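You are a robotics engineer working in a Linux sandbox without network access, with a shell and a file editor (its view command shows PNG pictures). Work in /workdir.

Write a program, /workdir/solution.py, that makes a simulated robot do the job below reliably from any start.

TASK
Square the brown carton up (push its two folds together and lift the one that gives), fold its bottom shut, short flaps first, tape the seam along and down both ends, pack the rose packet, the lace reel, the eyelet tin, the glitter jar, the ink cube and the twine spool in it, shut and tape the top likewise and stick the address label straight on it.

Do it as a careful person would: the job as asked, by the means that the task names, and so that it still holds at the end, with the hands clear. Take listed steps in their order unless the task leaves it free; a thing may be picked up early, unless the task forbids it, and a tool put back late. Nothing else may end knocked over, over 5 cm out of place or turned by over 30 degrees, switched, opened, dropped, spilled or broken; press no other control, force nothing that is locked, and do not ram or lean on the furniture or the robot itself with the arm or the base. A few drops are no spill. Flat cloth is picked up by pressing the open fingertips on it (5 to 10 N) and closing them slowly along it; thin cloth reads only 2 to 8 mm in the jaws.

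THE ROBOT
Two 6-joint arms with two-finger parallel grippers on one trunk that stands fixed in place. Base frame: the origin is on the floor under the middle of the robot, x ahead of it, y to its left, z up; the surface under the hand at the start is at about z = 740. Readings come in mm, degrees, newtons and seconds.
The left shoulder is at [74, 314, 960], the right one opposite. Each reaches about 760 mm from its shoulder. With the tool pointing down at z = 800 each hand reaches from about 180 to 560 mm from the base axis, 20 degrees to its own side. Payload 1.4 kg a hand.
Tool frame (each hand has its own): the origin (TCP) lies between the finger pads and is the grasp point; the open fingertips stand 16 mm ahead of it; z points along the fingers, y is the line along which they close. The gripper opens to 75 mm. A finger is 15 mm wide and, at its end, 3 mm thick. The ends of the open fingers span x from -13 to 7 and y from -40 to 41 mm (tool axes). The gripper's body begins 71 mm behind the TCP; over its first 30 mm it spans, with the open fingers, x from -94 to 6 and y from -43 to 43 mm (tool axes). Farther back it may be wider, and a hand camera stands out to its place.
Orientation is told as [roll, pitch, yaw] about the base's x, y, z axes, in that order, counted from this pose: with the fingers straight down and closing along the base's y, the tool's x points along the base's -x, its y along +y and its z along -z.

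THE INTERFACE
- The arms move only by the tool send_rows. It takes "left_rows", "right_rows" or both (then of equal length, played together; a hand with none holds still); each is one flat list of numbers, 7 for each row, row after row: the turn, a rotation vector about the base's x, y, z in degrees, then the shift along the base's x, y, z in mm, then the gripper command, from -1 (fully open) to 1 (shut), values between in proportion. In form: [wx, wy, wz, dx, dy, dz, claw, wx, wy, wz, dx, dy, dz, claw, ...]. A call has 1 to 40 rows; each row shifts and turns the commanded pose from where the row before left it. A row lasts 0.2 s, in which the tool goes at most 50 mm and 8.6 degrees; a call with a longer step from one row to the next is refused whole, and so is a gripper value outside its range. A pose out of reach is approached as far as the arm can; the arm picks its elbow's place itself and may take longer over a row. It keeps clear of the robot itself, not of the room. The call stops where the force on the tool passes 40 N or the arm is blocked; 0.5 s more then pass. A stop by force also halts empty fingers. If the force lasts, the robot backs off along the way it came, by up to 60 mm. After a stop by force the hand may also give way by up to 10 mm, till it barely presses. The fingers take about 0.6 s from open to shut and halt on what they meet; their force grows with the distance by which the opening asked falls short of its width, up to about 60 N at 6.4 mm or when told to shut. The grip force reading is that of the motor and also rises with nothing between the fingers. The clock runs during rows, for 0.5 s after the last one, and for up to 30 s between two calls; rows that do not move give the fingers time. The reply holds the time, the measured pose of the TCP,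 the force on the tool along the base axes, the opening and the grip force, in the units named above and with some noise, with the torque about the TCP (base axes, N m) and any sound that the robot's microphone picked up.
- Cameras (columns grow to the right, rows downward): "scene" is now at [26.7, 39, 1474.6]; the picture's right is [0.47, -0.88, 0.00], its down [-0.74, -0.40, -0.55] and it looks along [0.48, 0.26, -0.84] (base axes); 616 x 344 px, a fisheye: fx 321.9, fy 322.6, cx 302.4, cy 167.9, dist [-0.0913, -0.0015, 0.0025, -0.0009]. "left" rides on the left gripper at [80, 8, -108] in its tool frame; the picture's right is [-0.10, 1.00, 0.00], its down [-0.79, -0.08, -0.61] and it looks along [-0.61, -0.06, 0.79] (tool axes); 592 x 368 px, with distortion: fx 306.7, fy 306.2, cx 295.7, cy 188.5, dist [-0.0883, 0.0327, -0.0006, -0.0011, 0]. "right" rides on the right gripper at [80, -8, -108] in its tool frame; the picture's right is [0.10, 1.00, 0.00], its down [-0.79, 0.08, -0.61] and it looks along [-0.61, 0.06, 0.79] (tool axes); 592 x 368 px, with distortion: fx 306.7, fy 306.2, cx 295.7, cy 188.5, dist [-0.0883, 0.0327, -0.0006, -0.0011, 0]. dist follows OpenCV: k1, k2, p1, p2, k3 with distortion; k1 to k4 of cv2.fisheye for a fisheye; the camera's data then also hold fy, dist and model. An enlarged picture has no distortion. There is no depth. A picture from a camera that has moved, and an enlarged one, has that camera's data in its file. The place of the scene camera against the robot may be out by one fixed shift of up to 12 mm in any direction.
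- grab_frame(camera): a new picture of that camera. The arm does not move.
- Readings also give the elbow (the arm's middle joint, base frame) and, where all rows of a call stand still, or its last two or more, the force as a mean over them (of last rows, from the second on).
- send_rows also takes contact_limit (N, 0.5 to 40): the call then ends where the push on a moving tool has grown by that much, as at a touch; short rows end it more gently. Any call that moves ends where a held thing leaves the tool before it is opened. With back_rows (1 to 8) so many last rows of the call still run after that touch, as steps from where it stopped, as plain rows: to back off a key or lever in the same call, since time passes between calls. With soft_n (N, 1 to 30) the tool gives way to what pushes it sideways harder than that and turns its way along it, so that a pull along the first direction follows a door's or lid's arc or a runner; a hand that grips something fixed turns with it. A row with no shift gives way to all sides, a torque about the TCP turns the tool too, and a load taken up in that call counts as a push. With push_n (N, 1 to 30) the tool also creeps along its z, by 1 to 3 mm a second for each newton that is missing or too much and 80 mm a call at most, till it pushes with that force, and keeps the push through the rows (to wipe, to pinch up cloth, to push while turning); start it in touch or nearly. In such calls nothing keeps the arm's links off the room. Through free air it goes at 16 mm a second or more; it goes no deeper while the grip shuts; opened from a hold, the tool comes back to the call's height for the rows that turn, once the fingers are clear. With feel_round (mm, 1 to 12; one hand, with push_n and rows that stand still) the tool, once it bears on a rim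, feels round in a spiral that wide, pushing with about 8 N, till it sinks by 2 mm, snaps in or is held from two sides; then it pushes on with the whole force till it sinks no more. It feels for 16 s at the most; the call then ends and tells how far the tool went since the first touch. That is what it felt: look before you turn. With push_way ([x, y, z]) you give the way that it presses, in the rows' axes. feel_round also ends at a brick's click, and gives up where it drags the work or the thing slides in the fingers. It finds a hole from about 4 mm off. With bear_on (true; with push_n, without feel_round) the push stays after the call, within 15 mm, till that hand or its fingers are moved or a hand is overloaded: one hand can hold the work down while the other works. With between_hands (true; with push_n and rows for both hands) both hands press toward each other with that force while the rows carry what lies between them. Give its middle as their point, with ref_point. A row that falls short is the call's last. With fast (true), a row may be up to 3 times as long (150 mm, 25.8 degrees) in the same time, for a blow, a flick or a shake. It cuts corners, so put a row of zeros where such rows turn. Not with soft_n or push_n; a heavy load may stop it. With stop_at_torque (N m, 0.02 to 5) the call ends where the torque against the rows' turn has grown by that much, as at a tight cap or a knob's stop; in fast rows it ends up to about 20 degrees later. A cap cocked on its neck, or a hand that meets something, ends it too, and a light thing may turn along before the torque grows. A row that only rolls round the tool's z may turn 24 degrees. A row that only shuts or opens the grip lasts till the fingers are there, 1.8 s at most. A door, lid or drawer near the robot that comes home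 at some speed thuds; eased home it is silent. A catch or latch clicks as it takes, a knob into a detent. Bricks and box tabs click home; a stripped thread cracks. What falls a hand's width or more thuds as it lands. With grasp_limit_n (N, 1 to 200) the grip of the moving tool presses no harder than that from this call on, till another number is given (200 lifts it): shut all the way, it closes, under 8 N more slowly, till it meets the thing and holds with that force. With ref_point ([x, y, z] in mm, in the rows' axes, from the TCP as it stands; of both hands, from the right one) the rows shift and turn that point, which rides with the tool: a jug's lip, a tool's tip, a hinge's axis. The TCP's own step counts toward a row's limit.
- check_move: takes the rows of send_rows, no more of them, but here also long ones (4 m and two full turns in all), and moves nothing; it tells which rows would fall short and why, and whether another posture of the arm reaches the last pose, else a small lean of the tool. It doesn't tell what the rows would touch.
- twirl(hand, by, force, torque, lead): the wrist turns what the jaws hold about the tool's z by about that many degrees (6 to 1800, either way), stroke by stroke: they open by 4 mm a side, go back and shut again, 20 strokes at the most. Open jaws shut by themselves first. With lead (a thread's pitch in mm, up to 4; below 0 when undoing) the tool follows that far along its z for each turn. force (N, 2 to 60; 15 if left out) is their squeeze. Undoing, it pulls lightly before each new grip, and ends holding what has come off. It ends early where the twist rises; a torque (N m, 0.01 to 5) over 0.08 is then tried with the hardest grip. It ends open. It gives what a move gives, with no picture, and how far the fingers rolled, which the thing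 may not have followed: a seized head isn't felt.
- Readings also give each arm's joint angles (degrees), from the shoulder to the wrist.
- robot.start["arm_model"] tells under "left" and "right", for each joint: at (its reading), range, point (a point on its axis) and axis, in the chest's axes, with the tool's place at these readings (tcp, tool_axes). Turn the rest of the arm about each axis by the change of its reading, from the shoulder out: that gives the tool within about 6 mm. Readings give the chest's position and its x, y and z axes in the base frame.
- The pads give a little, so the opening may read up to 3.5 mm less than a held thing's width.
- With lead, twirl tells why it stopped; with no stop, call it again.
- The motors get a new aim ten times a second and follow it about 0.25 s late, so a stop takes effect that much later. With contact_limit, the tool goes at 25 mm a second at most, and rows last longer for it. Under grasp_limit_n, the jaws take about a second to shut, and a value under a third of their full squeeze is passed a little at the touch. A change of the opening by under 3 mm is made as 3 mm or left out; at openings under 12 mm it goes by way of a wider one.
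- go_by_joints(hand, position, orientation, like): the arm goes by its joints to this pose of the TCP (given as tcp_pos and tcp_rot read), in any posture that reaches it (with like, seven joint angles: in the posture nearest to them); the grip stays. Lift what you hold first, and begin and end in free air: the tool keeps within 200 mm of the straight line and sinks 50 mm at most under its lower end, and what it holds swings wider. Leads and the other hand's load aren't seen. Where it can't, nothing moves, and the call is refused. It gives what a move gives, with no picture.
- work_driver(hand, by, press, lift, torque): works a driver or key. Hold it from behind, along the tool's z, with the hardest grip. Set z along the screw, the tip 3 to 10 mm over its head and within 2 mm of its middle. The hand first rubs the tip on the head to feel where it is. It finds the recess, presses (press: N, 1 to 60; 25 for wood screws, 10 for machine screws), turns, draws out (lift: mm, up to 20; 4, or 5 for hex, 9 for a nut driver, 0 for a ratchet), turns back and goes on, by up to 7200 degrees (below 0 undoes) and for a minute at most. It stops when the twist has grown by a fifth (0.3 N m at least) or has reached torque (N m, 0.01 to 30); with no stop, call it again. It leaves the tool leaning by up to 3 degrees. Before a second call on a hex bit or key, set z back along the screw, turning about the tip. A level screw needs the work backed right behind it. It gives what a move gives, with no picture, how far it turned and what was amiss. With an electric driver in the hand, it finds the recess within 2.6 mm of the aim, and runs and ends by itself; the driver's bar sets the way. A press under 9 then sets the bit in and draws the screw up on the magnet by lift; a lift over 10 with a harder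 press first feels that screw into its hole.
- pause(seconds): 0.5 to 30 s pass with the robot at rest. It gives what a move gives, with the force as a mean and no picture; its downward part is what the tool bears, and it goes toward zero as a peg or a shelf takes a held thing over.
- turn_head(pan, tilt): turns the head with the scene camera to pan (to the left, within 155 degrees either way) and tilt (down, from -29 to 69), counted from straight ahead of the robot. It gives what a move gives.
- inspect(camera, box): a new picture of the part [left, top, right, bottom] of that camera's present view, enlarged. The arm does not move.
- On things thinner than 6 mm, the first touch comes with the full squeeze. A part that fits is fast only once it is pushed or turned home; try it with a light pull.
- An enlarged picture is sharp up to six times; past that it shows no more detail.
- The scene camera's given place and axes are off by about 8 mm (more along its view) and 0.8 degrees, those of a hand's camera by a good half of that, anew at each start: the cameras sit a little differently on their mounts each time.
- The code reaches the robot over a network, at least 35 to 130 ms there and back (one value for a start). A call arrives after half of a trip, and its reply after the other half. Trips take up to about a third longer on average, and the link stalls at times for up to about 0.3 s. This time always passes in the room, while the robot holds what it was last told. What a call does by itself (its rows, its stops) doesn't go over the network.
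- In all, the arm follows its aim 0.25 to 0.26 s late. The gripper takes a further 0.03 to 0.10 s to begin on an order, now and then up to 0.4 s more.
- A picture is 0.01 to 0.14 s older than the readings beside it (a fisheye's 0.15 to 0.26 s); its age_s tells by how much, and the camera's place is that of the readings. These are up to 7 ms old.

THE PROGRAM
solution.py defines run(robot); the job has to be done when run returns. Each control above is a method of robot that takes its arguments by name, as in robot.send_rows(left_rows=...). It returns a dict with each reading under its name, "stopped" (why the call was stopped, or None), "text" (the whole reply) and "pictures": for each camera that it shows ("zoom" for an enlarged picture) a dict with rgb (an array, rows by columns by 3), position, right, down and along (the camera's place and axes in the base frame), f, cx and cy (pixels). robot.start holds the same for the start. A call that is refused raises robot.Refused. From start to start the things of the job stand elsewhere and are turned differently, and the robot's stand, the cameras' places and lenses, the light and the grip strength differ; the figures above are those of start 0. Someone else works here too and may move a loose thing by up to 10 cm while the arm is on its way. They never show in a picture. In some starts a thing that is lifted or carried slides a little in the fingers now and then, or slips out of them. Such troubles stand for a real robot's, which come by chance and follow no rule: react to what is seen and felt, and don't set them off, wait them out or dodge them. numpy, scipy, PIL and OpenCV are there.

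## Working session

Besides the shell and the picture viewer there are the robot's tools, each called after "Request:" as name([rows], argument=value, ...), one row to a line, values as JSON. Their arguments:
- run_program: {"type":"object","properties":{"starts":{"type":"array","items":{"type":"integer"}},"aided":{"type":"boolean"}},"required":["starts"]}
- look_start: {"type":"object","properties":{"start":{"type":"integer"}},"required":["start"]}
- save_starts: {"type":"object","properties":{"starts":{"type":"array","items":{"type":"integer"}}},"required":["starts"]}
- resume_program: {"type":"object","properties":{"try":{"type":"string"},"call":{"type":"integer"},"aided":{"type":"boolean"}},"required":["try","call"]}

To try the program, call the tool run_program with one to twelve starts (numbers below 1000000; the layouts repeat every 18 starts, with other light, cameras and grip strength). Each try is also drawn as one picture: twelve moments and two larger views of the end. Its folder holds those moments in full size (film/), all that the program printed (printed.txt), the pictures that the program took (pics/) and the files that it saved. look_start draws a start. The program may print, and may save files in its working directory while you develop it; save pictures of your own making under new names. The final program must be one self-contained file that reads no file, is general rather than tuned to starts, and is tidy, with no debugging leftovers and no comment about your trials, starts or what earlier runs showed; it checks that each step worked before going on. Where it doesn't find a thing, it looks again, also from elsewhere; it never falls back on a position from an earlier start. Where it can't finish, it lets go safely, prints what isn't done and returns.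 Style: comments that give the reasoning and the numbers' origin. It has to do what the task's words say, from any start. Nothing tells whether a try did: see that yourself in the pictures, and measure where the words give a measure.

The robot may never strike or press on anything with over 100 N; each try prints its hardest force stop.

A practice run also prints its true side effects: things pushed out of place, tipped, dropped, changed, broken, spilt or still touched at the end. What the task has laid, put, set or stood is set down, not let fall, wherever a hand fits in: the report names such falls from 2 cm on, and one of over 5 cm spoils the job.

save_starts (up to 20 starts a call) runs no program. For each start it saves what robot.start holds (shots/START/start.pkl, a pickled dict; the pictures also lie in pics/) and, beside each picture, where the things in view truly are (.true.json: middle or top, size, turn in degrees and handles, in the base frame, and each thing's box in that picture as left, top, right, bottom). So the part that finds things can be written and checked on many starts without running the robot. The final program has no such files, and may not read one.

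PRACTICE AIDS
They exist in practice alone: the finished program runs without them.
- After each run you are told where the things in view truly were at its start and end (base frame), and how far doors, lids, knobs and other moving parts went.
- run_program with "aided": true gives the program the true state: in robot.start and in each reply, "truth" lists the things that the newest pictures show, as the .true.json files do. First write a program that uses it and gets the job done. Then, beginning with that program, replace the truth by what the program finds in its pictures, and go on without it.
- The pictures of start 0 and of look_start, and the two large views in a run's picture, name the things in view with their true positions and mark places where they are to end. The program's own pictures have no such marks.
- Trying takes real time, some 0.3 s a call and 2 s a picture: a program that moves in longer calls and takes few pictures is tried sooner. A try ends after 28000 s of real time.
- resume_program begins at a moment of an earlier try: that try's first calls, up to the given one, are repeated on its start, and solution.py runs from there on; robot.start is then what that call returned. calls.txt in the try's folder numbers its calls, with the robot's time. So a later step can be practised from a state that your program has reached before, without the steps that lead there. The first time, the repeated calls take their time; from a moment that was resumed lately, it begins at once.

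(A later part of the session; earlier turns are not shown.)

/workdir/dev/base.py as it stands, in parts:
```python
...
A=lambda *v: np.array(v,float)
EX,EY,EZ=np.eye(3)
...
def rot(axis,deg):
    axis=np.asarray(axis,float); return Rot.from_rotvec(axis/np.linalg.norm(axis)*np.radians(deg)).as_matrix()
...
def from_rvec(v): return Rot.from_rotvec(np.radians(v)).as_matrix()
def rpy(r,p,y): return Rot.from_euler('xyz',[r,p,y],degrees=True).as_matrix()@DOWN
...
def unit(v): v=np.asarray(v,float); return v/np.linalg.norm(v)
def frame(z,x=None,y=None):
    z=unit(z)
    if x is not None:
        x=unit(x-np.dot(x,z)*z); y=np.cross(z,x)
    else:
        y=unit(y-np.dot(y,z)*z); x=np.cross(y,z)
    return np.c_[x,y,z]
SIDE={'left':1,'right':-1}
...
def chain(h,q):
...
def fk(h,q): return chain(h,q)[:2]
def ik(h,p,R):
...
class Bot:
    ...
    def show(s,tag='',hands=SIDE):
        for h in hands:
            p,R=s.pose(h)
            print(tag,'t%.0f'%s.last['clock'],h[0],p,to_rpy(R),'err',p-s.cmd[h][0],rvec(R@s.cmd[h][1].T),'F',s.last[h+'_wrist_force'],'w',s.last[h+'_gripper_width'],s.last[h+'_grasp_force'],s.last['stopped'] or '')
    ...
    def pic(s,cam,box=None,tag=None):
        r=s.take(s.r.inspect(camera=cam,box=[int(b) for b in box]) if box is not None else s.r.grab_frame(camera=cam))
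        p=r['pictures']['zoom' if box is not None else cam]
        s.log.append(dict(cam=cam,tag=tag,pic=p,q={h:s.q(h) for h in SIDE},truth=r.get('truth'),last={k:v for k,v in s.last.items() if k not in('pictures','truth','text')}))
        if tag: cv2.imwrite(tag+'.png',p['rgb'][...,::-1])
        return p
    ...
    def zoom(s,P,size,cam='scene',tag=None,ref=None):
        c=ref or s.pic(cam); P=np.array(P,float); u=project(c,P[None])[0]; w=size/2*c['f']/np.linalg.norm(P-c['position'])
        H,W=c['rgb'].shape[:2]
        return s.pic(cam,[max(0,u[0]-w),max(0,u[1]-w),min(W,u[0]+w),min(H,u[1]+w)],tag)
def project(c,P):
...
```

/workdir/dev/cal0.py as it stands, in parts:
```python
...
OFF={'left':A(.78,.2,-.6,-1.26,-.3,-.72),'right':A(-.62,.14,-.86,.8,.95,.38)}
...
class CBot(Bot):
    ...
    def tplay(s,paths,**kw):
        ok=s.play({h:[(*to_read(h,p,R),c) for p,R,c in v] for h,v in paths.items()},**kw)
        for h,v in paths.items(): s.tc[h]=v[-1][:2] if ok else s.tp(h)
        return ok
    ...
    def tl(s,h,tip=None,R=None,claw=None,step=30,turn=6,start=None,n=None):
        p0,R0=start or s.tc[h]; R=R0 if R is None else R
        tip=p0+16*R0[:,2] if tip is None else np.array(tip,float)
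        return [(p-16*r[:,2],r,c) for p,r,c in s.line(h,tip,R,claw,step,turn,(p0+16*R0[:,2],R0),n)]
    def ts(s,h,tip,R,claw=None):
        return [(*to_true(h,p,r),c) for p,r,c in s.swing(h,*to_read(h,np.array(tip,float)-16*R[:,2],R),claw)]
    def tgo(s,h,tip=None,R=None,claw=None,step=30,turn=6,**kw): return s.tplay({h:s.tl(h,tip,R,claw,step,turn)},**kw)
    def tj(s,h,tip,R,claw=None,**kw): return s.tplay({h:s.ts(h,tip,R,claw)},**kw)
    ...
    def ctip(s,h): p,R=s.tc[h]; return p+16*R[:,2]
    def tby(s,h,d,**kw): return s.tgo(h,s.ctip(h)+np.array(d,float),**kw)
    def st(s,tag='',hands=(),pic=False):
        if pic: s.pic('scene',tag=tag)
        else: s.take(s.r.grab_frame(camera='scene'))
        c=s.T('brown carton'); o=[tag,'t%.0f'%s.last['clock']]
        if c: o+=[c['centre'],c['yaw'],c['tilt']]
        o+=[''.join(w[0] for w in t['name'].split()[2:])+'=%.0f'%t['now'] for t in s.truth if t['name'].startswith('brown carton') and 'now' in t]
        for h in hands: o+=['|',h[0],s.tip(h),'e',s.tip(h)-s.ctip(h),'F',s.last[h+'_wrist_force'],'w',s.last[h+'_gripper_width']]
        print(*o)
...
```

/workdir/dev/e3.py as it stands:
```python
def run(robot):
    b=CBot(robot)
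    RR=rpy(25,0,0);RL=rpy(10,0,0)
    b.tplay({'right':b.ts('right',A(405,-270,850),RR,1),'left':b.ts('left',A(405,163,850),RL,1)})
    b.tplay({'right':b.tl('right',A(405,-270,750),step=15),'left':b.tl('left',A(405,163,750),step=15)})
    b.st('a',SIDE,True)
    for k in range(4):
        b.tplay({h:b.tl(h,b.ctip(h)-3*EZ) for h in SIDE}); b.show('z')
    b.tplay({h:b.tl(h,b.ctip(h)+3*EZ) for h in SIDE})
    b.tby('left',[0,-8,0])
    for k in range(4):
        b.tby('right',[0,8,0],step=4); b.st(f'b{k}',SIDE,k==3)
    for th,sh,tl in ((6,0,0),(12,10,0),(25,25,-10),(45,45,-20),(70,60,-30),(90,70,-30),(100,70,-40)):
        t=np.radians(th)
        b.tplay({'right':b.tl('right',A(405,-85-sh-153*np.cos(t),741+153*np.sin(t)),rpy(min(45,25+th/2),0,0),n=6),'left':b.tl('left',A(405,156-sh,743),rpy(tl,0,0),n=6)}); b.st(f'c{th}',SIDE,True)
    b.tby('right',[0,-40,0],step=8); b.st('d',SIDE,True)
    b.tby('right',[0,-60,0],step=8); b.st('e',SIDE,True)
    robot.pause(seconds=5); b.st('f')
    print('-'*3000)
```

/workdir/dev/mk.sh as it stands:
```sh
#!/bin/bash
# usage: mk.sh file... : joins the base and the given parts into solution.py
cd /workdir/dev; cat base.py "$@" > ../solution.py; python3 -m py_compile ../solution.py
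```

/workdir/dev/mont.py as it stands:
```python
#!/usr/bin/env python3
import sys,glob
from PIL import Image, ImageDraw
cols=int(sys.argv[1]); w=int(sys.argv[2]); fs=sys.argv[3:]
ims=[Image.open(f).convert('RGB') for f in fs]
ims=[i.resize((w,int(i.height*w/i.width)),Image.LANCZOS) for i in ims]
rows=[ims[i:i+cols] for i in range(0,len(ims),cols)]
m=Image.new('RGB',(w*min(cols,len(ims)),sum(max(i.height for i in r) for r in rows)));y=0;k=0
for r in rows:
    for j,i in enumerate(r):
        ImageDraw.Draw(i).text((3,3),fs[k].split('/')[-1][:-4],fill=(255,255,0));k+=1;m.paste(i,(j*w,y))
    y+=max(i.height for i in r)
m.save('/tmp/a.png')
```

```bash
cd /workdir/dev && cat > cal1.py <<'EOF'
from base import *
def tau(h,q):
    p,Rt,P,Ax,Rs=chain(h,q)
    ms=[(1,1.47,(P[1]+P[2])/2),(2,.98,(P[2]+P[3])/2),(3,.47,(P[3]+P[4])/2),(4,.4,P[4]*.3+P[5]*.7),(5,.8,p-100*Rt[:,2]-35*Rt[:,0])]
    return np.array([sum(np.dot(Ax[i],np.cross(c-P[i],-9.81*m*EZ))/1000 for k,m,c in ms if k>=i) for i in range(6)])
def table_tint(rgb):
    im=rgb[::3,::3].astype(float)+4;a=np.log(im[...,0]/im[...,1]);b=np.log(im[...,1]/im[...,2])
    g=(a<-.01)&(b>.1)&(im[...,1]>50)
    return np.exp(np.median(a[g])) if g.sum()>50 else .9
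def brown(c):
    im=c['rgb'].astype(np.float32);return im[...,0]-table_tint(c['rgb'])*im[...,1]
def sample(img,uv):
    uv=uv.astype(np.float32);return cv2.remap(img,uv[...,0],uv[...,1],cv2.INTER_LINEAR,borderMode=cv2.BORDER_REPLICATE)
def outline(segs,step=6):
    P=[];N=[];Tn=[]
    for a,b,n in segs:
        a,b=np.array(a,float),np.array(b,float);k=max(2,int(np.linalg.norm(b-a)/step))
        for t in (np.arange(k)+.5)/k: P.append(a+(b-a)*t);N.append(n);Tn.append(unit(b-a))
    return np.array(P),np.array(N,float),np.array(Tn)
def flat_edges():
    S=[];zt=13.8
    zl=lambda u:7+(u+120)*.04
    for s in (-1,1):
        S+=[((56,137*s,zt),(284,137*s,zt),(0,s,0)),((287,56*s,zt),(287,134*s,zt),(1,0,0)),((53,56*s,zt),(53,134*s,zt),(-1,0,0)),
            ((47,52*s,zt),(47,130*s,zt),(1,0,0)),((-117,52*s,7),(-117,130*s,7),(-1,0,0)),((-114,133.5*s,7),(44,133.5*s,zt),(0,s,0))]
    return outline(S)
def find_edges(c,img,P,N,T,reach,minc):
    uv=project(c,P);t=project(c,P+T)-uv;t/=np.linalg.norm(t,axis=1)[:,None];n=np.c_[-t[:,1],t[:,0]]
    n*=np.sign(((project(c,P+N)-uv)*n).sum(1))[:,None]
    H,W=img.shape;depth=(P-c['position'])@c['along']
    dirn=depth/np.linalg.norm(P-c['position'],axis=1)
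    s=np.arange(-reach-3,reach+3.1,.5)
    prof=sum(sample(img,uv[:,None]+s[None,:,None]*n[:,None]+k*t[:,None]) for k in (-1.5,0,1.5))/3
    k=np.exp(-np.linspace(-3,3,13)**2/2)*np.linspace(-3,3,13);k/=k[k>0].sum()
    d=-np.stack([prof[:,i:i+13]@k for i in range(len(s)-12)],1);s=s[6:-6]
    i=np.argmax(d*np.exp(-(s/reach)**2/2),1);r=np.arange(len(P));i=np.clip(i,1,len(s)-2)
    a,b,e=d[r,i-1],d[r,i],d[r,i+1]
    off=s[i]+.5*np.clip((a-e)/(2*(a-2*b+e)-1e-6),-1,1)
    m=uv+off[:,None]*n
    ok=(b>minc)&(dirn>.55)&(m[:,0]>4)&(m[:,0]<W-5)&(m[:,1]>4)&(m[:,1]<H-5)&(abs(off)<reach-.6)
    return m,n,ok
def finger_mask(c):
    im=cv2.blur(c['rgb'].astype(np.float32),(3,3));m=(im.max(2)<80)&(im.max(2)-im.min(2)<22)
    m=cv2.morphologyEx(m.astype(np.uint8),cv2.MORPH_OPEN,np.ones((9,9)))
    return cv2.dilate(m,np.ones((13,13)))
def moved(c,dp,R,about=None):
    about=c['position'] if about is None else about
    return dict(c,position=about+R@(c['position']-about)+dp,right=R@c['right'],down=R@c['down'],along=R@c['along'])
def gn(f,x,sig,scale,its=4):
    for _ in range(its):
        r=f(x);J=np.array([(f(x+1e-3*s*e)-r)/(1e-3*s) for s,e in zip(sig,np.eye(len(x)))]).T
        w=1/(1+(r/scale)**2)**2/scale**2
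        x=x-np.linalg.solve(J.T@(J*w[:,None])+np.diag(1/sig**2),J.T@(w*r)+x/sig**2)
    return x
def register(c,P,N,T,hand=True):
    img=brown(c);mask=finger_mask(c) if hand else np.zeros(img.shape,np.uint8)
    if hand:
        valid=cv2.erode(1-mask,np.ones((1,1)))
    x=np.zeros(6);sig=A(5,5,5,2,2,2);minc=.25*np.percentile(img[img>15],50)
    for reach in (24,16,10,6,4,3):
        cam=moved(c,x[:3],from_rvec(x[3:]))
        m,n,ok=find_edges(cam,img,P,N,T,reach,minc)
        ok&=sample(mask,m[None])[0]==0
        f=lambda x:((project(moved(c,x[:3],from_rvec(x[3:])),P[ok])-m[ok])*n[ok]).sum(1)
        x=gn(f,x,sig,reach/3)
    return x,m,n,ok,f(x)
if __name__=='__main__':
    L=pickle.load(open('../runs/004_start0/log.pkl','rb'))
    P,N,T=flat_edges();Rc=rot(EZ,-90);Pw=P@Rc.T+A(405,35,740)
    out=[];ims=[]
    for l in L[:35]:
        c=l['pic']
        if l['cam']=='scene' and 'model' in c: continue
        if (brown(c)>15).sum()<3000: continue
        x,m,n,ok,r=register(c,Pw,N@Rc.T,T@Rc.T,l['cam']!='scene')
        print(l['cam'],x,ok.sum(),'%.2f'%np.median(abs(r)) if ok.sum() else '',(abs(r)>1).sum())
        out.append((l,P[ok],m[ok],n[ok]))
        im=c['rgb'].copy()
        for u in project(moved(c,x[:3],from_rvec(x[3:])),Pw[ok]): cv2.circle(im,(int(u[0]+.5),int(u[1]+.5)),1,(0,0,255),-1)
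        ims.append(im[:368,:592])
    pickle.dump(out,open('/tmp/e.pkl','wb'))
EOF
python3 cal1.py
```

```text
scene [-0.   0.1  0.   0.3 -0.   0.2] 4 0.05 0
scene [ 0.6  0.1  0.2  0.2 -1.4 -0. ] 25 0.02 0
scene [  8.3   3.7 -12.1   0.1  -0.9   0.2] 97 0.09 2
scene [  8.    5.8 -11.4  -0.1  -0.8   0.2] 191 0.24 1
scene [ 0.2  0.5  0.   0.5 -0.8  0.5] 29 0.05 0
scene [ 9.7 -1.4 -7.9  0.5 -0.7  0.3] 63 0.07 0
left [-0.5  1.3 -2.9  0.8 -1.8 -0.6] 131 0.11 0
left [ 0.4 -0.6 -2.6 -0.3 -0.7 -0.8] 82 0.12 0
left [ 0.6 -3.  -0.8  0.2 -1.5 -0.6] 206 0.13 1
left [ 0.9 -2.5 -3.  -0.3 -1.7 -0.9] 178 0.10 6
left [-0.5 -2.8 -2.6  0.3 -1.3 -0.9] 159 0.13 0
left [-1.4 -3.1 -3.6 -0.  -1.1 -0.8] 149 0.16 0
left [ 1.  -1.4 -0.4  0.1 -0.8 -0.7] 47 0.07 0
left [ 0.8  0.4 -1.7  0.4 -1.1 -0.5] 127 0.09 0
left [ 0.2  1.3 -3.   0.4 -1.6 -0.7] 125 0.09 0
left [-0.6 -0.3  0.2  0.5 -1.6 -0.3] 180 0.14 7
left [ 6.8 -1.8 -3.2 -0.2 -1.2 -0.9] 187 0.17 19
left [ 0.8 -1.1 -2.9 -0.  -1.  -0.9] 184 0.13 22
left [-0.7  0.6 -3.9  0.8 -2.3 -0.4] 149 0.13 0
left [ 8.3  0.4 -3.6 -0.8  0.1 -0.5] 116 0.17 0
right [ 9.6  2.   0.2 -1.3  0.8 -0.1] 156 0.15 13
right [ 4.1  5.  -2.4 -1.9  0.3  0.2] 158 0.09 6
right [-2.   9.3  2.4 -1.6  0.5 -0.4] 174 0.14 0
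right [ 1.9  4.1 -0.5 -1.9 -0.2 -0. ] 161 0.18 2
right [ 1.2  3.5 -0.6 -2.1 -0.8 -0.1] 134 0.13 0
right [-2.1  7.3  1.8 -1.7  0.3 -0.6] 169 0.15 0
right [11.1  5.8 -3.2 -0.6  1.3  0.1] 171 0.14 10
right [-1.3  7.   1.5 -1.5  0.3 -0.5] 174 0.15 18
right [ 4.5  1.2 -5.3 -2.4 -0.2 -0.3] 80 0.10 0
right [ 0.4  6.7  0.4 -1.6  0.5 -0.8] 183 0.13 13
right [-1.2  6.1 -0.6 -1.8 -0.3 -0.2] 157 0.10 14
right [ 0.4  7.7 -0.7 -2.  -0.3 -0.2] 170 0.20 6
right [ 4.1  5.2 -1.9 -2.2  0.2  0.1] 87 0.15 0
right [-3.7  8.3 -1.5 -2.1 -0.7 -0.9] 167 0.16 8
```

```bash
cd /workdir/dev && cat > cal2.py <<'EOF'
from cal1 import *
import sys
np.set_printoptions(precision=2)
E=pickle.load(open('/tmp/e.pkl','rb'))
P,N,T=flat_edges()
NP=24
def cam_of(l,v):
    c=l['pic'];h=l['cam']
    if h=='scene': return moved(c,v[3:6],from_rvec(v[6:9]))
    a,m,sg,ba=v[9+NP*(h=='right'):][:NP].reshape(4,6)
    q=l['q'][h];p0,R0=l['fk'];p1,R1=fk(h,q+a+(SAG+sg)*l['tau'])
    c=moved(c,R0@m[:3],R0@from_rvec(m[3:])@R0.T)
    c=moved(c,p1-p0,R1@R0.T,p0)
    return moved(c,ba[:3],from_rvec(ba[3:]),A(60,300*SIDE[h],919))
SAG=A(0,.05,.2,.36,.4,0)
for l,*_ in E:
    if l['cam']!='scene': l['fk']=fk(l['cam'],l['q'][l['cam']]);l['tau']=tau(l['cam'],l['q'][l['cam']])
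    l['img']=brown(l['pic']);l['mask']=finger_mask(l['pic'])*(l['cam']!='scene')
def world(v,P): return P@rot(EZ,-90+v[2]).T+A(405+v[0],35+v[1],740)
for name,cs,bs,br in (('free carton',20,1e-3,1e-3),('fixed',1e-2,1e-3,1e-3),('fixed+base',1e-2,3,.5)):
    sig=np.r_[cs,cs,cs/5,8,8,8,.8,.8,.8,np.tile(np.r_[[1.5]*6,[3]*3,[.4]*3,[1e-3,.1,.15,.2,.2,1e-3],[bs]*3,[br]*3],2)]
    v=np.zeros(len(sig));obs=[(l,p,m,n) for l,p,m,n in E]
    for it,(sc,reach) in enumerate(((3,0),(1.5,5),(.7,3),(.5,3))):
        if reach:
            obs=[]
            for l,*_ in E:
                Rc=rot(EZ,-90);m,n,ok=find_edges(cam_of(l,v),l['img'],world(v,P),N@Rc.T,T@Rc.T,reach,10);ok&=sample(l['mask'],m[None])[0]==0
                obs.append((l,P[ok],m[ok],n[ok]))
        f=lambda v:np.concatenate([((project(cam_of(l,v),world(v,p))-m)*n).sum(1) for l,p,m,n in obs])/3
        v=gn(f,v,sig,sc/3,3) if 0 else gn(lambda v:f(v)*3,v,sig/3,sc,3)
    print(name,np.percentile(abs(f(v)*3),[50,75,90]),len(f(v)));print(v[:9]);print(v[9:].reshape(8,6))
    for h,tip,R in (('left',A(405,160,743),rpy(10,0,0)),('right',A(405,-260,738),rpy(25,0,0))):
        a,m,sg,ba=v[9+NP*(h=='right'):][:NP].reshape(4,6)
        q=ik(h,tip-16*R[:,2],R)[0];OFF={'left':A(.78,.2,-.6,-1.26,-.3,-.72),'right':A(-.62,.14,-.86,.8,.95,.38)}
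        q=q-OFF[h]-SAG*tau(h,q);p,Rt=fk(h,q+a+(SAG+sg)*tau(h,q));p=p+16*Rt[:,2];o=A(60,300*SIDE[h],919);print(h,tip,o+ba[:3]+from_rvec(ba[3:])@(p-o))
EOF
time python3 cal2.py
```

```text
free carton [0.29 0.66 1.3 ] 4477
[ -3.2   -3.55  -0.16   5.8    2.62 -11.32   0.02  -0.78   0.03]
[[ 0.44  0.01 -1.05 -0.58 -0.43 -0.61]
 [-0.39 -1.17 -0.37 -0.48  0.03  0.08]
 [ 0.   -0.01 -0.06 -0.05  0.13  0.  ]
 [-0.    0.   -0.    0.   -0.   -0.  ]
 [-0.37  0.15 -1.09  1.28  0.78 -0.32]
 [-2.25  1.75  2.02  0.46 -0.28 -0.09]
 [ 0.   -0.02 -0.05  0.08 -0.04 -0.  ]
 [-0.   -0.   -0.   -0.   -0.   -0.  ]]
left [405. 160. 743.] [408.54 160.29 747.72]
right [ 405. -260.  738.] [ 406.4  -258.61  740.31]
fixed [0.31 0.69 1.33] 4424
[ -0.    -0.     0.     8.93   5.   -11.41   0.03  -0.8    0.19]
[[-0.07  0.07 -1.38 -0.33 -0.4  -0.88]
 [-0.35 -0.18  0.49 -0.43  0.06  0.07]
 [ 0.   -0.01 -0.07  0.09  0.08 -0.  ]
 [ 0.    0.   -0.    0.   -0.    0.  ]
 [-0.26  0.83 -1.81  1.46  0.74 -0.28]
 [-2.97  3.07  3.93  0.66 -0.22 -0.13]
 [ 0.   -0.05 -0.07  0.22 -0.24 -0.  ]
 [ 0.    0.    0.   -0.   -0.   -0.  ]]
left [405. 160. 743.] [410.71 163.32 748.14]
right [ 405. -260.  738.] [ 410.15 -257.98  740.75]
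fixed+base [0.25 0.49 0.94] 4502
[ -0.    -0.     0.     8.93   5.   -11.41   0.03  -0.8    0.19]
[[ 0.1  -0.03 -1.22 -0.34 -0.42 -0.63]
 [-0.22 -0.87 -0.96 -0.42  0.    0.08]
 [ 0.   -0.01 -0.06 -0.19  0.16  0.  ]
 [ 0.2   0.5  -3.71  0.18 -0.47 -0.01]
 [-0.13  0.14 -0.9   1.36  0.71 -0.01]
 [-3.09  1.94  1.08  0.4  -0.15 -0.07]
 [ 0.   -0.02 -0.08  0.02  0.07  0.  ]
 [ 3.17  3.52 -3.36 -0.35 -0.6  -0.01]]
left [405. 160. 743.] [410.89 163.38 747.27]
right [ 405. -260.  738.] [ 410.64 -254.42  740.84]
real	0m12.575s
user	0m16.305s
sys	0m0.119s
```

```bash
cd /workdir/dev && python3 - <<'EOF'
s=open('cal0.py').read()
s=s.replace("OFF={'left':A(.78,.2,-.6,-1.26,-.3,-.72),'right':A(-.62,.14,-.86,.8,.95,.38)}","OFF={'left':A(-0.07,0.07,-1.38,-0.33,-0.4,-0.88),'right':A(-0.26,0.83,-1.81,1.46,0.74,-0.28)}")
s=s.replace("SAG=A(0,.05,.2,.36,.4,0)","SAG={'left':A(0,.04,.13,.45,.48,0),'right':A(0,0,.13,.58,.16,0)}").replace("SAG*tau","SAG[h]*tau")
s=s.replace("if t['name'].startswith('brown carton') and 'now' in t]","if t['name'].startswith('brown carton') and 'now' in t and (abs(t['now'])>.5)]")
s+='''
import builtins
_out=open('out.txt','w')
def print(*a,**k): builtins.print(*a,file=_out,flush=True)
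'''
open('cal0.py','w').write(s)
s=open('e3.py').read()
s=s.replace("    print('-'*3000)\n","").replace("for k in range(4):\n        b.tplay({h:b.tl(h,b.ctip(h)-3*EZ) for h in SIDE}); b.show('z')","for k in range(6):\n        b.tplay({h:b.tl(h,b.ctip(h)-3*EZ) for h in SIDE}); print('z',*[(b.ctip(h)[2].round(1),b.tip(h)[2].round(1),b.last[h+'_wrist_force'][2]) for h in SIDE])")
s=s.replace("b.ctip(h)+3*EZ","b.ctip(h)+6*EZ").replace("A(405,156-sh,743)","A(405,156-sh,738)").replace("A(405,163,","A(405,165,").replace("741+153","738+153")
open('e3.py','w').write(s)
EOF
./mk.sh cal0.py e3.py
```

```text
(no output)
```

Request:
resume_program(try="005_start0", call=2, aided=true)

```text
start 0: the program ran to its end; ended at 47 s after 39 calls; force stops 3, the hardest at 52 N; side effects: none; picture: runs/007_start0/film.png
truly, at the start (base frame, mm): brown carton middle [405.0, 35.0, 742.0], turned -90.0 degrees; rose packet middle [387.0, 220.0, 757.0], turned 75.0 degrees; brown carton inside top [360.0, 35.0, 828.0], turned -90.0 degrees; lace reel middle [267.0, 219.0, 753.0], turned 16.0 degrees; eyelet tin middle [332.0, 386.0, 753.0], turned 11.0 degrees; glitter jar middle [620.0, 325.0, 759.0], turned 45.0 degrees; ink cube middle [603.0, 218.0, 752.0], turned 109.0 degrees; twine spool middle [607.0, 117.0, 759.0], turned -140.0 degrees; address label middle [640.0, -180.0, 815.0], turned -90.0 degrees; brown carton back bottom flap middle [311.0, -135.0, 752.0], turned to 0.0 degrees (shut 90.0, open 0.0); brown carton front bottom flap middle [311.0, 35.0, 742.0], turned to 0.0 degrees (shut 90.0, open 0.0); brown carton left bottom flap middle [315.0, 70.0, 749.0], turned to 0.0 degrees (shut 90.0, open 0.0); brown carton back wall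 middle [405.0, -135.0, 752.0], turned to 178.0 degrees (shut 90.0, open 0.0); brown carton left wall middle [405.0, 70.0, 749.0], turned to 2.0 degrees (shut 90.0, open 0.0); brown carton back top flap middle [499.0, -135.0, 752.0], turned to 0.0 degrees (shut 90.0, open 0.0); second stapler arm middle [417.0, 485.0, 781.0], turned to -0.0 degrees (shut 0.0, open 9.0)
truly, at the end (base frame, mm): brown carton middle [407.0, 33.0, 742.0], turned -87.0 degrees; rose packet middle [386.0, 230.0, 757.0], turned 76.0 degrees; brown carton inside top [362.0, 30.0, 828.0], turned -87.0 degrees; lace reel middle [267.0, 219.0, 753.0], turned 16.0 degrees; eyelet tin middle [332.0, 386.0, 753.0], turned 11.0 degrees; glitter jar middle [620.0, 325.0, 759.0], turned 45.0 degrees; ink cube middle [603.0, 218.0, 752.0], turned 109.0 degrees; twine spool middle [607.0, 117.0, 759.0], turned -140.0 degrees; address label middle [640.0, -180.0, 815.0], turned -90.0 degrees; brown carton left wall middle [405.0, 68.0, 749.0], turned to 2.0 degrees (shut 90.0, open 0.0); brown carton left bottom flap middle [315.0, 63.0, 749.0], turned to -1.1 degrees (shut 90.0, open 0.0); brown carton left top flap middle [495.0, 72.0, 749.0], turned to -1.2 degrees (shut 90.0, open 0.0); brown carton front bottom flap middle [313.0, 28.0, 742.0], turned to 0.6 degrees (shut 90.0, open 0.0); brown carton front top flap middle [501.0, 37.0, 742.0], turned to 0.7 degrees (shut 90.0, open 0.0); red tape gun middle [419.0, -416.0, 769.0], turned 10.0 degrees; brown carton right wall middle [417.0, -172.0, 745.0], turned to 2.0 degrees (shut 90.0, open 0.0)
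truly, parts that move: brown carton back bottom flap turns from 90 (shut) to 0 (open) degrees: 0 at the start, 0 to 0.4 on the way, 0.4 at the end; brown carton front bottom flap turns from 90 (shut) to 0 (open) degrees: 0 at the start, 0 to 0.6 on the way, 0.6 at the end; brown carton left bottom flap turns from 90 (shut) to 0 (open) degrees: 0 at the start, -1.1 to 0.1 on the way, -1.1 at the end; brown carton back wall turns from 90 (shut) to 0 (open) degrees: 178 at the start, 178 to 178 on the way, 178 at the end; brown carton left wall turns from 90 (shut) to 0 (open) degrees: 2 at the start, 2 to 2 on the way, 2 at the end; brown carton back top flap turns from 90 (shut) to 0 (open) degrees: 0 at the start, 0 to 0.4 on the way, 0.4 at the end; second stapler arm turns from 0 (shut) to 9 (open) degrees: -0 at the start, -0 to -0 on the way, -0 at the end; brown carton left top flap turns from 90 (shut) to 0 (open) degrees: 0 at the start, -1.2 to 0 on the way, -1.2 at the end
```

```bash
cd /workdir/runs; cd $(ls -d 0* | tail -1); sed 's/np.float64//g' out.txt | cut -c1-220; ../../dev/mont.py 3 600 b3.png c12.png c45.png c90.png c100.png e.png
```

```text
a t12 [405.0, 35.0, 742.0] -90.0 0 lw=2 bw=178 | l [408.  164.  753.1] e [ 3.  -1.   3.1] F [1.4, -0.7, -0.6] w 0.0 | r [ 407.  -268.9  748.6] e [ 2.   1.1 -1.4] F [-0.3, 0.4, 0.5] w 0.0
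z ((747.0), (750.0), 1.0) ((747.0), (745.5), 0.9)
z ((744.0), (747.2), 0.9) ((744.0), (741.8), 0.7)
z ((741.0), (742.7), 2.3) ((741.0), (739.8), 1.9)
z ((738.0), (740.2), 1.6) ((738.0), (739.0), 5.5)
z ((735.0), (738.9), 4.5) ((735.0), (738.5), 10.5)
z ((732.0), (738.1), 9.0) ((732.0), (738.0), 14.6)
b0 t20 [405.0, 35.0, 742.0] -90.0 0 lw=2 bw=178 | l [406.8 156.3 740.7] e [ 1.8 -0.7  2.7] F [-1.3, 1.9, 1.1] w 0.0 | r [ 406.5 -265.6  738.9] e [ 1.5 -3.6  0.9] F [3.6, -7.4, 10.5] w 0.0
b1 t21 [405.0, 35.0, 742.0] -90.0 0 lw=2 bw=178 | l [406.5 155.9 740.5] e [ 1.5 -1.1  2.5] F [-1.3, 0.0, 1.2] w 0.0 | r [ 406.2 -264.7  738.4] e [  1.2 -10.7   0.4] F [-1.2, -9.9, 14.0] w 0.0
b2 t22 [405.0, 35.0, 742.0] -90.0 0 lw=2 bw=178 | l [406.5 155.9 740.5] e [ 1.5 -1.1  2.5] F [-0.8, 1.2, 0.3] w 0.0 | r [ 406.1 -263.5  738.3] e [  1.1 -17.5   0.3] F [-1.8, -12.8, 16.8] w 0.0
b3 t23 [405.0, 35.0, 742.0] -90.0 0 lw=2 bw=178 | l [406.5 155.9 740.5] e [ 1.5 -1.1  2.5] F [-0.7, 1.7, 0.7] w 0.0 | r [ 405.6 -262.5  737.8] e [  0.6 -24.5  -0.2] F [1.7, -17.0, 22.2] w 0.0
c6 t25 [404.0, 47.0, 743.0] -90.0 1 lw=2 bw=178 | l [404.7 166.  739.5] e [-0.3 10.   1.5] F [3.5, 1.4, 1.4] w 0.0 | r [ 407.9 -244.7  745.1] e [ 2.9 -7.5 -8.9] F [2.7, -3.4, -1.1] w 0.0
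c12 t27 [404.0, 39.0, 748.0] -90.0 3 lw=2 bw=178 | l [404.4 157.8 739.5] e [-0.6 11.8  1.5] F [-2.2, 4.8, 1.1] w 0.0 | r [ 406.9 -252.   762.5] e [ 1.9 -7.3 -7.3] F [-0.2, -2.7, -1.7] w 0.0
c25 t29 [403.0, 33.0, 757.0] -89.0 7 lw=2 bw=178 | l [403.1 149.5 739.2] e [-1.9 18.5  1.2] F [5.1, 4.3, 4.4] w 0.0 | r [ 406.7 -255.7  794.3] e [ 1.7 -7.  -8.4] F [0.9, -3.4, -2.2] w 0.0
c45 t31 [403.0, 35.0, 770.0] -89.0 13 lw=2 bw=178 | l [402.1 147.8 737.9] e [-2.9 36.8 -0.1] F [1.0, 14.5, 17.9] w 0.0 | r [ 407.4 -246.7  835.3] e [  2.4  -8.5 -10.9] F [-2.4, -4.0, 0.7] w 0.0
  stopped: stopped in row 6 (left hand): the force on the tool passed its limit at 44 N (the readings are from after the stop); the commanded pose is now the measured one
c70 t33 [405.0, 36.0, 772.0] -88.0 15 lw=2 bw=178 | l [401.8 152.2 738.8] e [0. 0. 0.] F [-1.0, 2.0, 5.8] w 0.0 | r [ 415.8 -246.5  846.4] e [0. 0. 0.] F [2.8, -3.3, 0.8] w 0.0
  stopped: stopped in row 5 (left hand): the force on the tool passed its limit at 47 N (the readings are from after the stop); the commanded pose is now the measured one
c90 t35 [407.0, 33.0, 742.0] -87.0 0 lw=2 lbf=-1 ltf=-1 bw=178 fbf=1 ftf=1 | l [401.8 153.1 738.9] e [0. 0. 0.] F [2.3, 2.3, 4.9] w 0.0 | r [ 421.7 -242.3  849.7] e [0. 0. 0.] F [-0.4, 0.1, 1.0] w 0.0
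  stopped: stopped in row 5 (left hand): the force on the tool passed its limit at 52 N (the readings are from after the stop); the commanded pose is now the measured one
c100 t37 [407.0, 33.0, 742.0] -87.0 0 lw=2 lbf=-1 ltf=-1 bw=178 fbf=1 ftf=1 | l [401.2 154.6 739. ] e [0. 0. 0.] F [-0.6, 4.6, 10.0] w 0.0 | r [ 411.7 -180.   872.7] e [0. 0. 0.] F [-4.5, 1.4, -0.1] w 0.0
d t38 [407.0, 33.0, 742.0] -87.0 0 lw=2 lbf=-1 ltf=-1 fbf=1 bw=178 ftf=1 | l [401.4 154.5 739.1] e [ 0.2 -0.1  0.1] F [-1.1, 4.4, 8.8] w 0.0 | r [ 411.8 -220.4  871.2] e [ 0.1 -0.4 -1.5] F [-2.8, 1.2, 0.8] w 0.0
e t41 [407.0, 33.0, 742.0] -87.0 0 lw=2 lbf=-1 ltf=-1 fbf=1 ftf=1 bw=178 | l [401.4 154.5 739.1] e [ 0.2 -0.1  0.1] F [0.3, 3.9, 9.3] w 0.0 | r [ 411.6 -279.1  873.4] e [-0.1  0.9  0.7] F [-2.2, 0.7, -0.7] w 0.0
f t41 [407.0, 33.0, 742.0] -87.0 0 lw=2 lbf=-1 ltf=-1 fbf=1 ftf=1 bw=178
```

View /tmp/a.png

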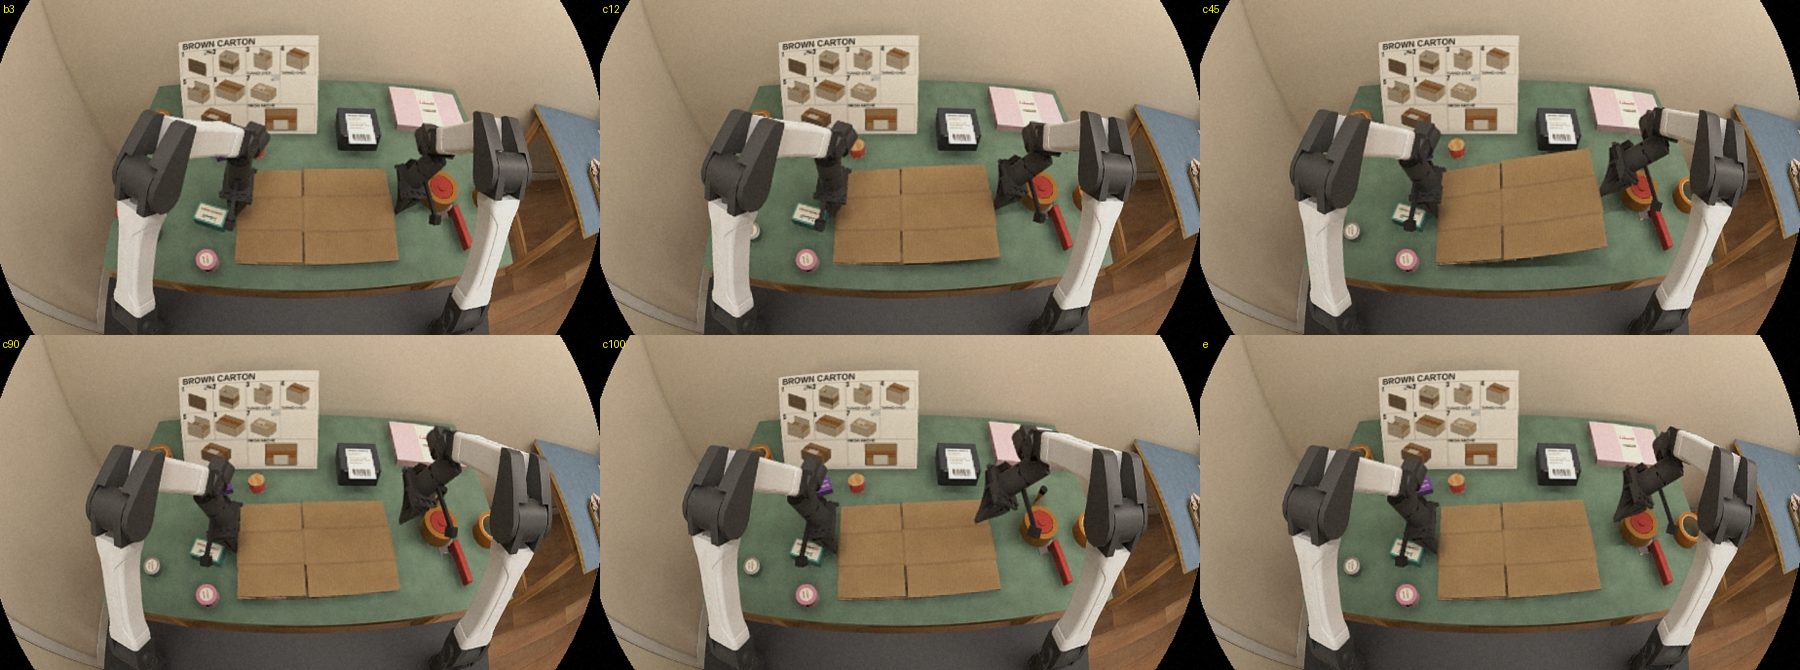

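```bash
cd /workdir/dev && cat > e4.py <<'EOF'
def run(robot):
    b=CBot(robot)
    RR=rpy(27,0,0);RL=rpy(5,0,0)
    b.tplay({'right':b.ts('right',A(405,-270,850),RR,1),'left':b.ts('left',A(405,164,850),RL,1)})
    b.tplay({'right':b.tl('right',A(405,-270,745),step=15),'left':b.tl('left',A(405,164,743),step=15)})
    b.tgo('left',A(405,150,743),rpy(-15,0,0),turn=3); b.tby('left',[0,0,-14]); b.st('a',SIDE)
    b.tgo('right',A(405,-248,748),step=4); b.st('b',SIDE)
    b.tgo('right',A(405,-240,790),rpy(45,0,0),step=8); b.st('c',SIDE,True)
    for k in range(9):
        b.tby('right',[0,10,0],step=5); b.st(f'd{k}',SIDE,True)
        if b.T('brown carton left wall') and b.T('brown carton left wall')['now']>10: break
EOF
./mk.sh cal0.py e4.py; cat > last.sh <<'EOF'
#!/bin/bash
# prints the newest run's log; further args: cols width pictures
cd /workdir/runs; cd $(ls -d [0-9]* | sort -n | tail -1); pwd; sed 's/np.float64//g; s/(the readings are from.*//' out.txt | cut -c1-${W:-200} | tail -${N:-60}; [ $# -gt 0 ] && ../../dev/mont.py "$@" $(ls ${G:-none} 2>/dev/null)
EOF
chmod +x last.sh
```

```text
(no output)
```

Request:
resume_program(try="005_start0", call=2, aided=true)

```text
start 0: the program ran to its end; ended at 30 s after 27 calls; force stops 0; side effects: order box is still touched; order box right is still touched; order box left is still touched; picture: runs/008_start0/film.png
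truly, at the start (base frame, mm): brown carton middle [405.0, 35.0, 742.0], turned -90.0 degrees; rose packet middle [387.0, 220.0, 757.0], turned 75.0 degrees; brown carton inside top [360.0, 35.0, 828.0], turned -90.0 degrees; lace reel middle [267.0, 219.0, 753.0], turned 16.0 degrees; eyelet tin middle [332.0, 386.0, 753.0], turned 11.0 degrees; glitter jar middle [620.0, 325.0, 759.0], turned 45.0 degrees; ink cube middle [603.0, 218.0, 752.0], turned 109.0 degrees; twine spool middle [607.0, 117.0, 759.0], turned -140.0 degrees; address label middle [640.0, -180.0, 815.0], turned -90.0 degrees; brown carton back bottom flap middle [311.0, -135.0, 752.0], turned to 0.0 degrees (shut 90.0, open 0.0); brown carton front bottom flap middle [311.0, 35.0, 742.0], turned to 0.0 degrees (shut 90.0, open 0.0); brown carton left bottom flap middle [315.0, 70.0, 749.0], turned to 0.0 degrees (shut 90.0, open 0.0); brown carton back wall middle [405.0, -135.0, 752.0], turned to 178.0 degrees (shut 90.0, open 0.0); brown carton left wall middle [405.0, 70.0, 749.0], turned to 2.0 degrees (shut 90.0, open 0.0); brown carton back top flap middle [499.0, -135.0, 752.0], turned to 0.0 degrees (shut 90.0, open 0.0); second stapler arm middle [417.0, 485.0, 781.0], turned to -0.0 degrees (shut 0.0, open 9.0)
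truly, at the end (base frame, mm): brown carton middle [410.0, 46.0, 742.0], turned -87.0 degrees; rose packet middle [385.0, 233.0, 757.0], turned 76.0 degrees; brown carton inside top [366.0, 44.0, 829.0], turned -87.0 degrees; lace reel middle [267.0, 219.0, 753.0], turned 16.0 degrees; eyelet tin middle [332.0, 386.0, 753.0], turned 11.0 degrees; glitter jar middle [620.0, 325.0, 759.0], turned 45.0 degrees; ink cube middle [603.0, 218.0, 752.0], turned 109.0 degrees; twine spool middle [607.0, 117.0, 759.0], turned -140.0 degrees; address label middle [640.0, -180.0, 815.0], turned -90.0 degrees; brown carton left wall middle [408.0, 81.0, 749.0], turned to 2.0 degrees (shut 90.0, open 0.0); brown carton right wall middle [421.0, -159.0, 745.0], turned to 2.0 degrees (shut 90.0, open 0.0); brown carton left bottom flap middle [319.0, 77.0, 749.0], turned to 0.0 degrees (shut 90.0, open 0.0); brown carton back wall middle [419.0, -124.0, 752.0], turned to 178.0 degrees (shut 90.0, open 0.0); brown carton right bottom flap middle [331.0, -163.0, 745.0], turned to 0.3 degrees (shut 90.0, open 0.0); brown carton left top flap middle [498.0, 86.0, 749.0], turned to 0.0 degrees (shut 90.0, open 0.0); brown carton front bottom flap middle [317.0, 41.0, 742.0], turned to 0.3 degrees (shut 90.0, open 0.0)
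truly, parts that move: brown carton back bottom flap turns from 90 (shut) to 0 (open) degrees: 0 at the start, 0 to 0 on the way, 0 at the end; brown carton front bottom flap turns from 90 (shut) to 0 (open) degrees: 0 at the start, 0 to 0.3 on the way, 0.3 at the end; brown carton left bottom flap turns from 90 (shut) to 0 (open) degrees: 0 at the start, 0 to 0 on the way, 0 at the end; brown carton back wall turns from 90 (shut) to 0 (open) degrees: 178 at the start, 178 to 178 on the way, 178 at the end; brown carton left wall turns from 90 (shut) to 0 (open) degrees: 2 at the start, 2 to 2 on the way, 2 at the end; brown carton back top flap turns from 90 (shut) to 0 (open) degrees: 0 at the start, 0 to 0 on the way, 0 at the end; second stapler arm turns from 0 (shut) to 9 (open) degrees: -0 at the start, -0 to -0 on the way, -0 at the end; brown carton left top flap turns from 90 (shut) to 0 (open) degrees: 0 at the start, 0 to 0 on the way, 0 at the end
```

```bash
G='c.png d[1358].png' /workdir/dev/last.sh 3 500
```

```text
/workdir/runs/008_start0
a t15 [405.0, 31.0, 742.0] -90.0 0 lw=2 bw=178 | l [406.9 150.1 737.5] e [1.9 0.1 8.5] F [-0.9, 3.0, 18.1] w 0.0 | r [ 406.5 -269.3  743.7] e [ 1.5  0.7 -1.3] F [0.3, 0.4, 1.2] w 0.0
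b t17 [405.0, 31.0, 743.0] -90.0 0 lw=2 bw=178 | l [406.8 150.  737.5] e [ 1.8 -0.   8.5] F [0.0, 2.8, 15.8] w 0.0 | r [ 405.4 -260.8  740.9] e [  0.4 -12.8  -7.1] F [2.4, -8.9, 4.6] w 0.0
c t19 [407.0, 31.0, 752.0] -89.0 4 lw=2 bw=178 | l [406.8 150.  737.5] e [ 1.8 -0.   8.5] F [-0.5, 3.8, 15.4] w 0.0 | r [ 409.6 -258.6  774.6] e [  4.6 -18.6 -15.4] F [-1.8, -7.2, 0.6] w 0.0
d0 t20 [408.0, 31.0, 750.0] -88.0 3 lw=2 bw=178 | l [406.8 150.1 737.5] e [1.8 0.1 8.5] F [-0.6, 4.2, 15.6] w 0.0 | r [ 414.4 -256.9  768.2] e [  9.4 -26.9 -21.8] F [-3.8, -13.0, 0.6] w 0.0
d1 t22 [409.0, 32.0, 749.0] -88.0 3 lw=2 bw=178 | l [406.8 150.2 737.5] e [1.8 0.2 8.5] F [0.1, 3.2, 16.7] w 0.0 | r [ 416.2 -256.1  763.3] e [ 11.2 -36.1 -26.7] F [2.2, -19.2, 0.1] w 0.0
d2 t23 [409.0, 32.0, 747.0] -88.0 2 lw=2 bw=178 | l [406.7 150.9 737.5] e [1.7 0.9 8.5] F [0.7, 4.8, 16.7] w 0.0 | r [ 418.3 -254.3  758.1] e [ 13.3 -44.3 -31.9] F [3.2, -22.8, -0.9] w 0.0
d3 t24 [410.0, 35.0, 746.0] -88.0 1 lw=2 bw=178 | l [406.6 152.6 737.5] e [1.6 2.6 8.5] F [1.6, 5.2, 18.1] w 0.0 | r [ 419.1 -251.1  754.9] e [ 14.1 -51.1 -35.1] F [3.7, -24.7, -0.1] w 0.0
d4 t25 [410.0, 37.0, 745.0] -87.0 1 lw=2 bw=178 | l [406.3 154.9 737.3] e [1.3 4.9 8.3] F [1.7, 6.2, 18.6] w 0.0 | r [ 420.5 -247.8  751.1] e [ 15.5 -57.8 -38.9] F [2.5, -26.3, 0.4] w 0.0
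d5 t26 [410.0, 40.0, 744.0] -87.0 0 lw=2 bw=178 | l [406.3 157.2 737.2] e [1.3 7.2 8.2] F [2.6, 7.3, 19.0] w 0.0 | r [ 421.3 -244.1  747.5] e [ 16.3 -64.1 -42.5] F [1.5, -29.0, -1.0] w 0.0
d6 t27 [410.0, 43.0, 743.0] -87.0 0 lw=2 bw=178 | l [406.  160.4 737.2] e [ 1.  10.4  8.2] F [1.8, 9.1, 20.3] w 0.0 | r [ 422.2 -240.4  745.3] e [ 17.2 -70.4 -44.7] F [3.1, -31.3, -3.1] w 0.0
  stopped: stopped in row 2 (right hand): the arm was blocked (hand on something outside); the commanded pose is now the measured one
d7 t29 [410.0, 46.0, 742.0] -87.0 0 lw=2 bw=178 | l [405.7 164.1 738.8] e [ 0.7 14.1  9.8] F [0.3, 1.8, 3.3] w 0.0 | r [ 424.9 -247.1  740.8] e [0. 0. 0.] F [-0.2, -0.2, -0.4] w 0.0
d8 t30 [410.0, 46.0, 742.0] -87.0 0 lw=2 bw=178 | l [405.8 164.3 738.7] e [ 0.8 14.3  9.7] F [1.1, 0.9, 4.0] w 0.0 | r [ 424.8 -245.   740.6] e [-0.1 -7.9 -0.2] F [2.1, -7.5, 4.3] w 0.0
```

```bash
cd /workdir/dev && sed -i "s/'=%.0f'%t\['now'\]/'=%g'%t['now']/" cal0.py && cat > e5.py <<'EOF'
def run(robot):
    b=CBot(robot)
    c=b.pic('scene')
    # side views of the folds
    for h,tgt,cam in (('right',A(352,-255,750),A(215,-255,830)),('left',A(352,155,745),A(215,150,840))):
        R=frame(A(.45,0,-1),x=A(-1,0,0)); p=cam-R@A(80,8*SIDE[h],-108); print(p,ik(h,p,R))
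        b.tj(h,p+16*R[:,2]+A(0,0,120),R,-1); b.tgo(h,p+16*R[:,2]+A(0,0,45)); cc=b.pic(h); b.zoom(tgt,70,h,'f'+h,cc); b.tby(h,[0,0,100])
    RR=rpy(15,0,0);RL=rpy(5,0,0)
    b.tplay({'right':b.ts('right',A(405,-270,850),RR,1),'left':b.ts('left',A(405,164,850),RL,1)})
    b.tplay({'right':b.tl('right',A(405,-275,745),step=15),'left':b.tl('left',A(405,164,743),step=15)})
    b.tgo('left',A(405,150,744),rpy(-15,0,0),turn=3); b.tgo('left',A(405,130,744),rpy(-32,0,0),turn=3,step=5)
    b.st('a0',SIDE)
    b.tby('left',[0,0,-14]); b.st('a',SIDE)
    y=b.T('brown carton')['centre'][1]-290
    b.tgo('right',A(405,y+8,748),step=4); b.st('b',SIDE)
    for k in range(7):
        b.tby('right',[-1.5,9,7],step=5); b.st(f'd{k}',SIDE,True)
        if b.T('brown carton left wall') and b.T('brown carton left wall')['now']>10: break
EOF
./mk.sh cal0.py e5.py
```

```text
(no output)
```

Request:
resume_program(try="005_start0", call=2, aided=true)

```text
start 0: the program ran to its end; ended at 39 s after 34 calls; force stops 0; side effects: order box left is still touched; order box back is still touched; picture: runs/009_start0/film.png
truly, at the start (base frame, mm): brown carton middle [405.0, 35.0, 742.0], turned -90.0 degrees; rose packet middle [387.0, 220.0, 757.0], turned 75.0 degrees; brown carton inside top [360.0, 35.0, 828.0], turned -90.0 degrees; lace reel middle [267.0, 219.0, 753.0], turned 16.0 degrees; eyelet tin middle [332.0, 386.0, 753.0], turned 11.0 degrees; glitter jar middle [620.0, 325.0, 759.0], turned 45.0 degrees; ink cube middle [603.0, 218.0, 752.0], turned 109.0 degrees; twine spool middle [607.0, 117.0, 759.0], turned -140.0 degrees; address label middle [640.0, -180.0, 815.0], turned -90.0 degrees; brown carton back bottom flap middle [311.0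, -135.0, 752.0], turned to 0.0 degrees (shut 90.0, open 0.0); brown carton front bottom flap middle [311.0, 35.0, 742.0], turned to 0.0 degrees (shut 90.0, open 0.0); brown carton left bottom flap middle [315.0, 70.0, 749.0], turned to 0.0 degrees (shut 90.0, open 0.0); brown carton back wall middle [405.0, -135.0, 752.0], turned to 178.0 degrees (shut 90.0, open 0.0); brown carton left wall middle [405.0, 70.0, 749.0], turned to 2.0 degrees (shut 90.0, open 0.0); brown carton back top flap middle [499.0, -135.0, 752.0], turned to 0.0 degrees (shut 90.0, open 0.0); second stapler arm middle [417.0, 485.0, 781.0], turned to -0.0 degrees (shut 0.0, open 9.0)
truly, at the end (base frame, mm): brown carton middle [403.0, 18.0, 754.0], turned -90.0 degrees; rose packet middle [387.0, 220.0, 757.0], turned 75.0 degrees; brown carton inside top [358.0, 27.0, 841.0], turned -90.0 degrees; lace reel middle [267.0, 219.0, 753.0], turned 16.0 degrees; eyelet tin middle [332.0, 386.0, 753.0], turned 11.0 degrees; ink cube middle [603.0, 218.0, 752.0], turned 109.0 degrees; twine spool middle [607.0, 117.0, 759.0], turned -140.0 degrees; address label middle [640.0, -180.0, 815.0], turned -90.0 degrees; brown carton right wall middle [403.0, -186.0, 779.0], turned to 2.0 degrees (shut 90.0, open 0.0); brown carton left wall middle [403.0, 53.0, 757.0], turned to 2.1 degrees (shut 90.0, open 0.0); brown carton back wall middle [403.0, -150.0, 782.0], turned to 178.0 degrees (shut 90.0, open 0.0); brown carton left bottom flap middle [313.0, 53.0, 757.0], turned to 0.0 degrees (shut 90.0, open 0.0); brown carton right bottom flap middle [313.0, -186.0, 779.0], turned to -0.0 degrees (shut 90.0, open 0.0); brown carton left top flap middle [493.0, 53.0, 757.0], turned to -0.0 degrees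 (shut 90.0, open 0.0); red tape gun middle [419.0, -416.0, 769.0], turned 10.0 degrees; brown carton back bottom flap middle [309.0, -150.0, 782.0], turned to 0.0 degrees (shut 90.0, open 0.0)
truly, parts that move: brown carton back bottom flap turns from 90 (shut) to 0 (open) degrees: 0 at the start, 0 to 0 on the way, 0 at the end; brown carton front bottom flap turns from 90 (shut) to 0 (open) degrees: 0 at the start, 0 to 0 on the way, 0 at the end; brown carton left bottom flap turns from 90 (shut) to 0 (open) degrees: 0 at the start, 0 to 0 on the way, 0 at the end; brown carton back wall turns from 90 (shut) to 0 (open) degrees: 178 at the start, 178 to 178 on the way, 178 at the end; brown carton left wall turns from 90 (shut) to 0 (open) degrees: 2 at the start, 2 to 2.1 on the way, 2.1 at the end; brown carton back top flap turns from 90 (shut) to 0 (open) degrees: 0 at the start, 0 to 0 on the way, -0 at the end; second stapler arm turns from 0 (shut) to 9 (open) degrees: -0 at the start, -0 to -0 on the way, -0 at the end; brown carton right bottom flap turns from 90 (shut) to 0 (open) degrees: -0 at the start, -0 to -0 on the way, -0 at the end
```

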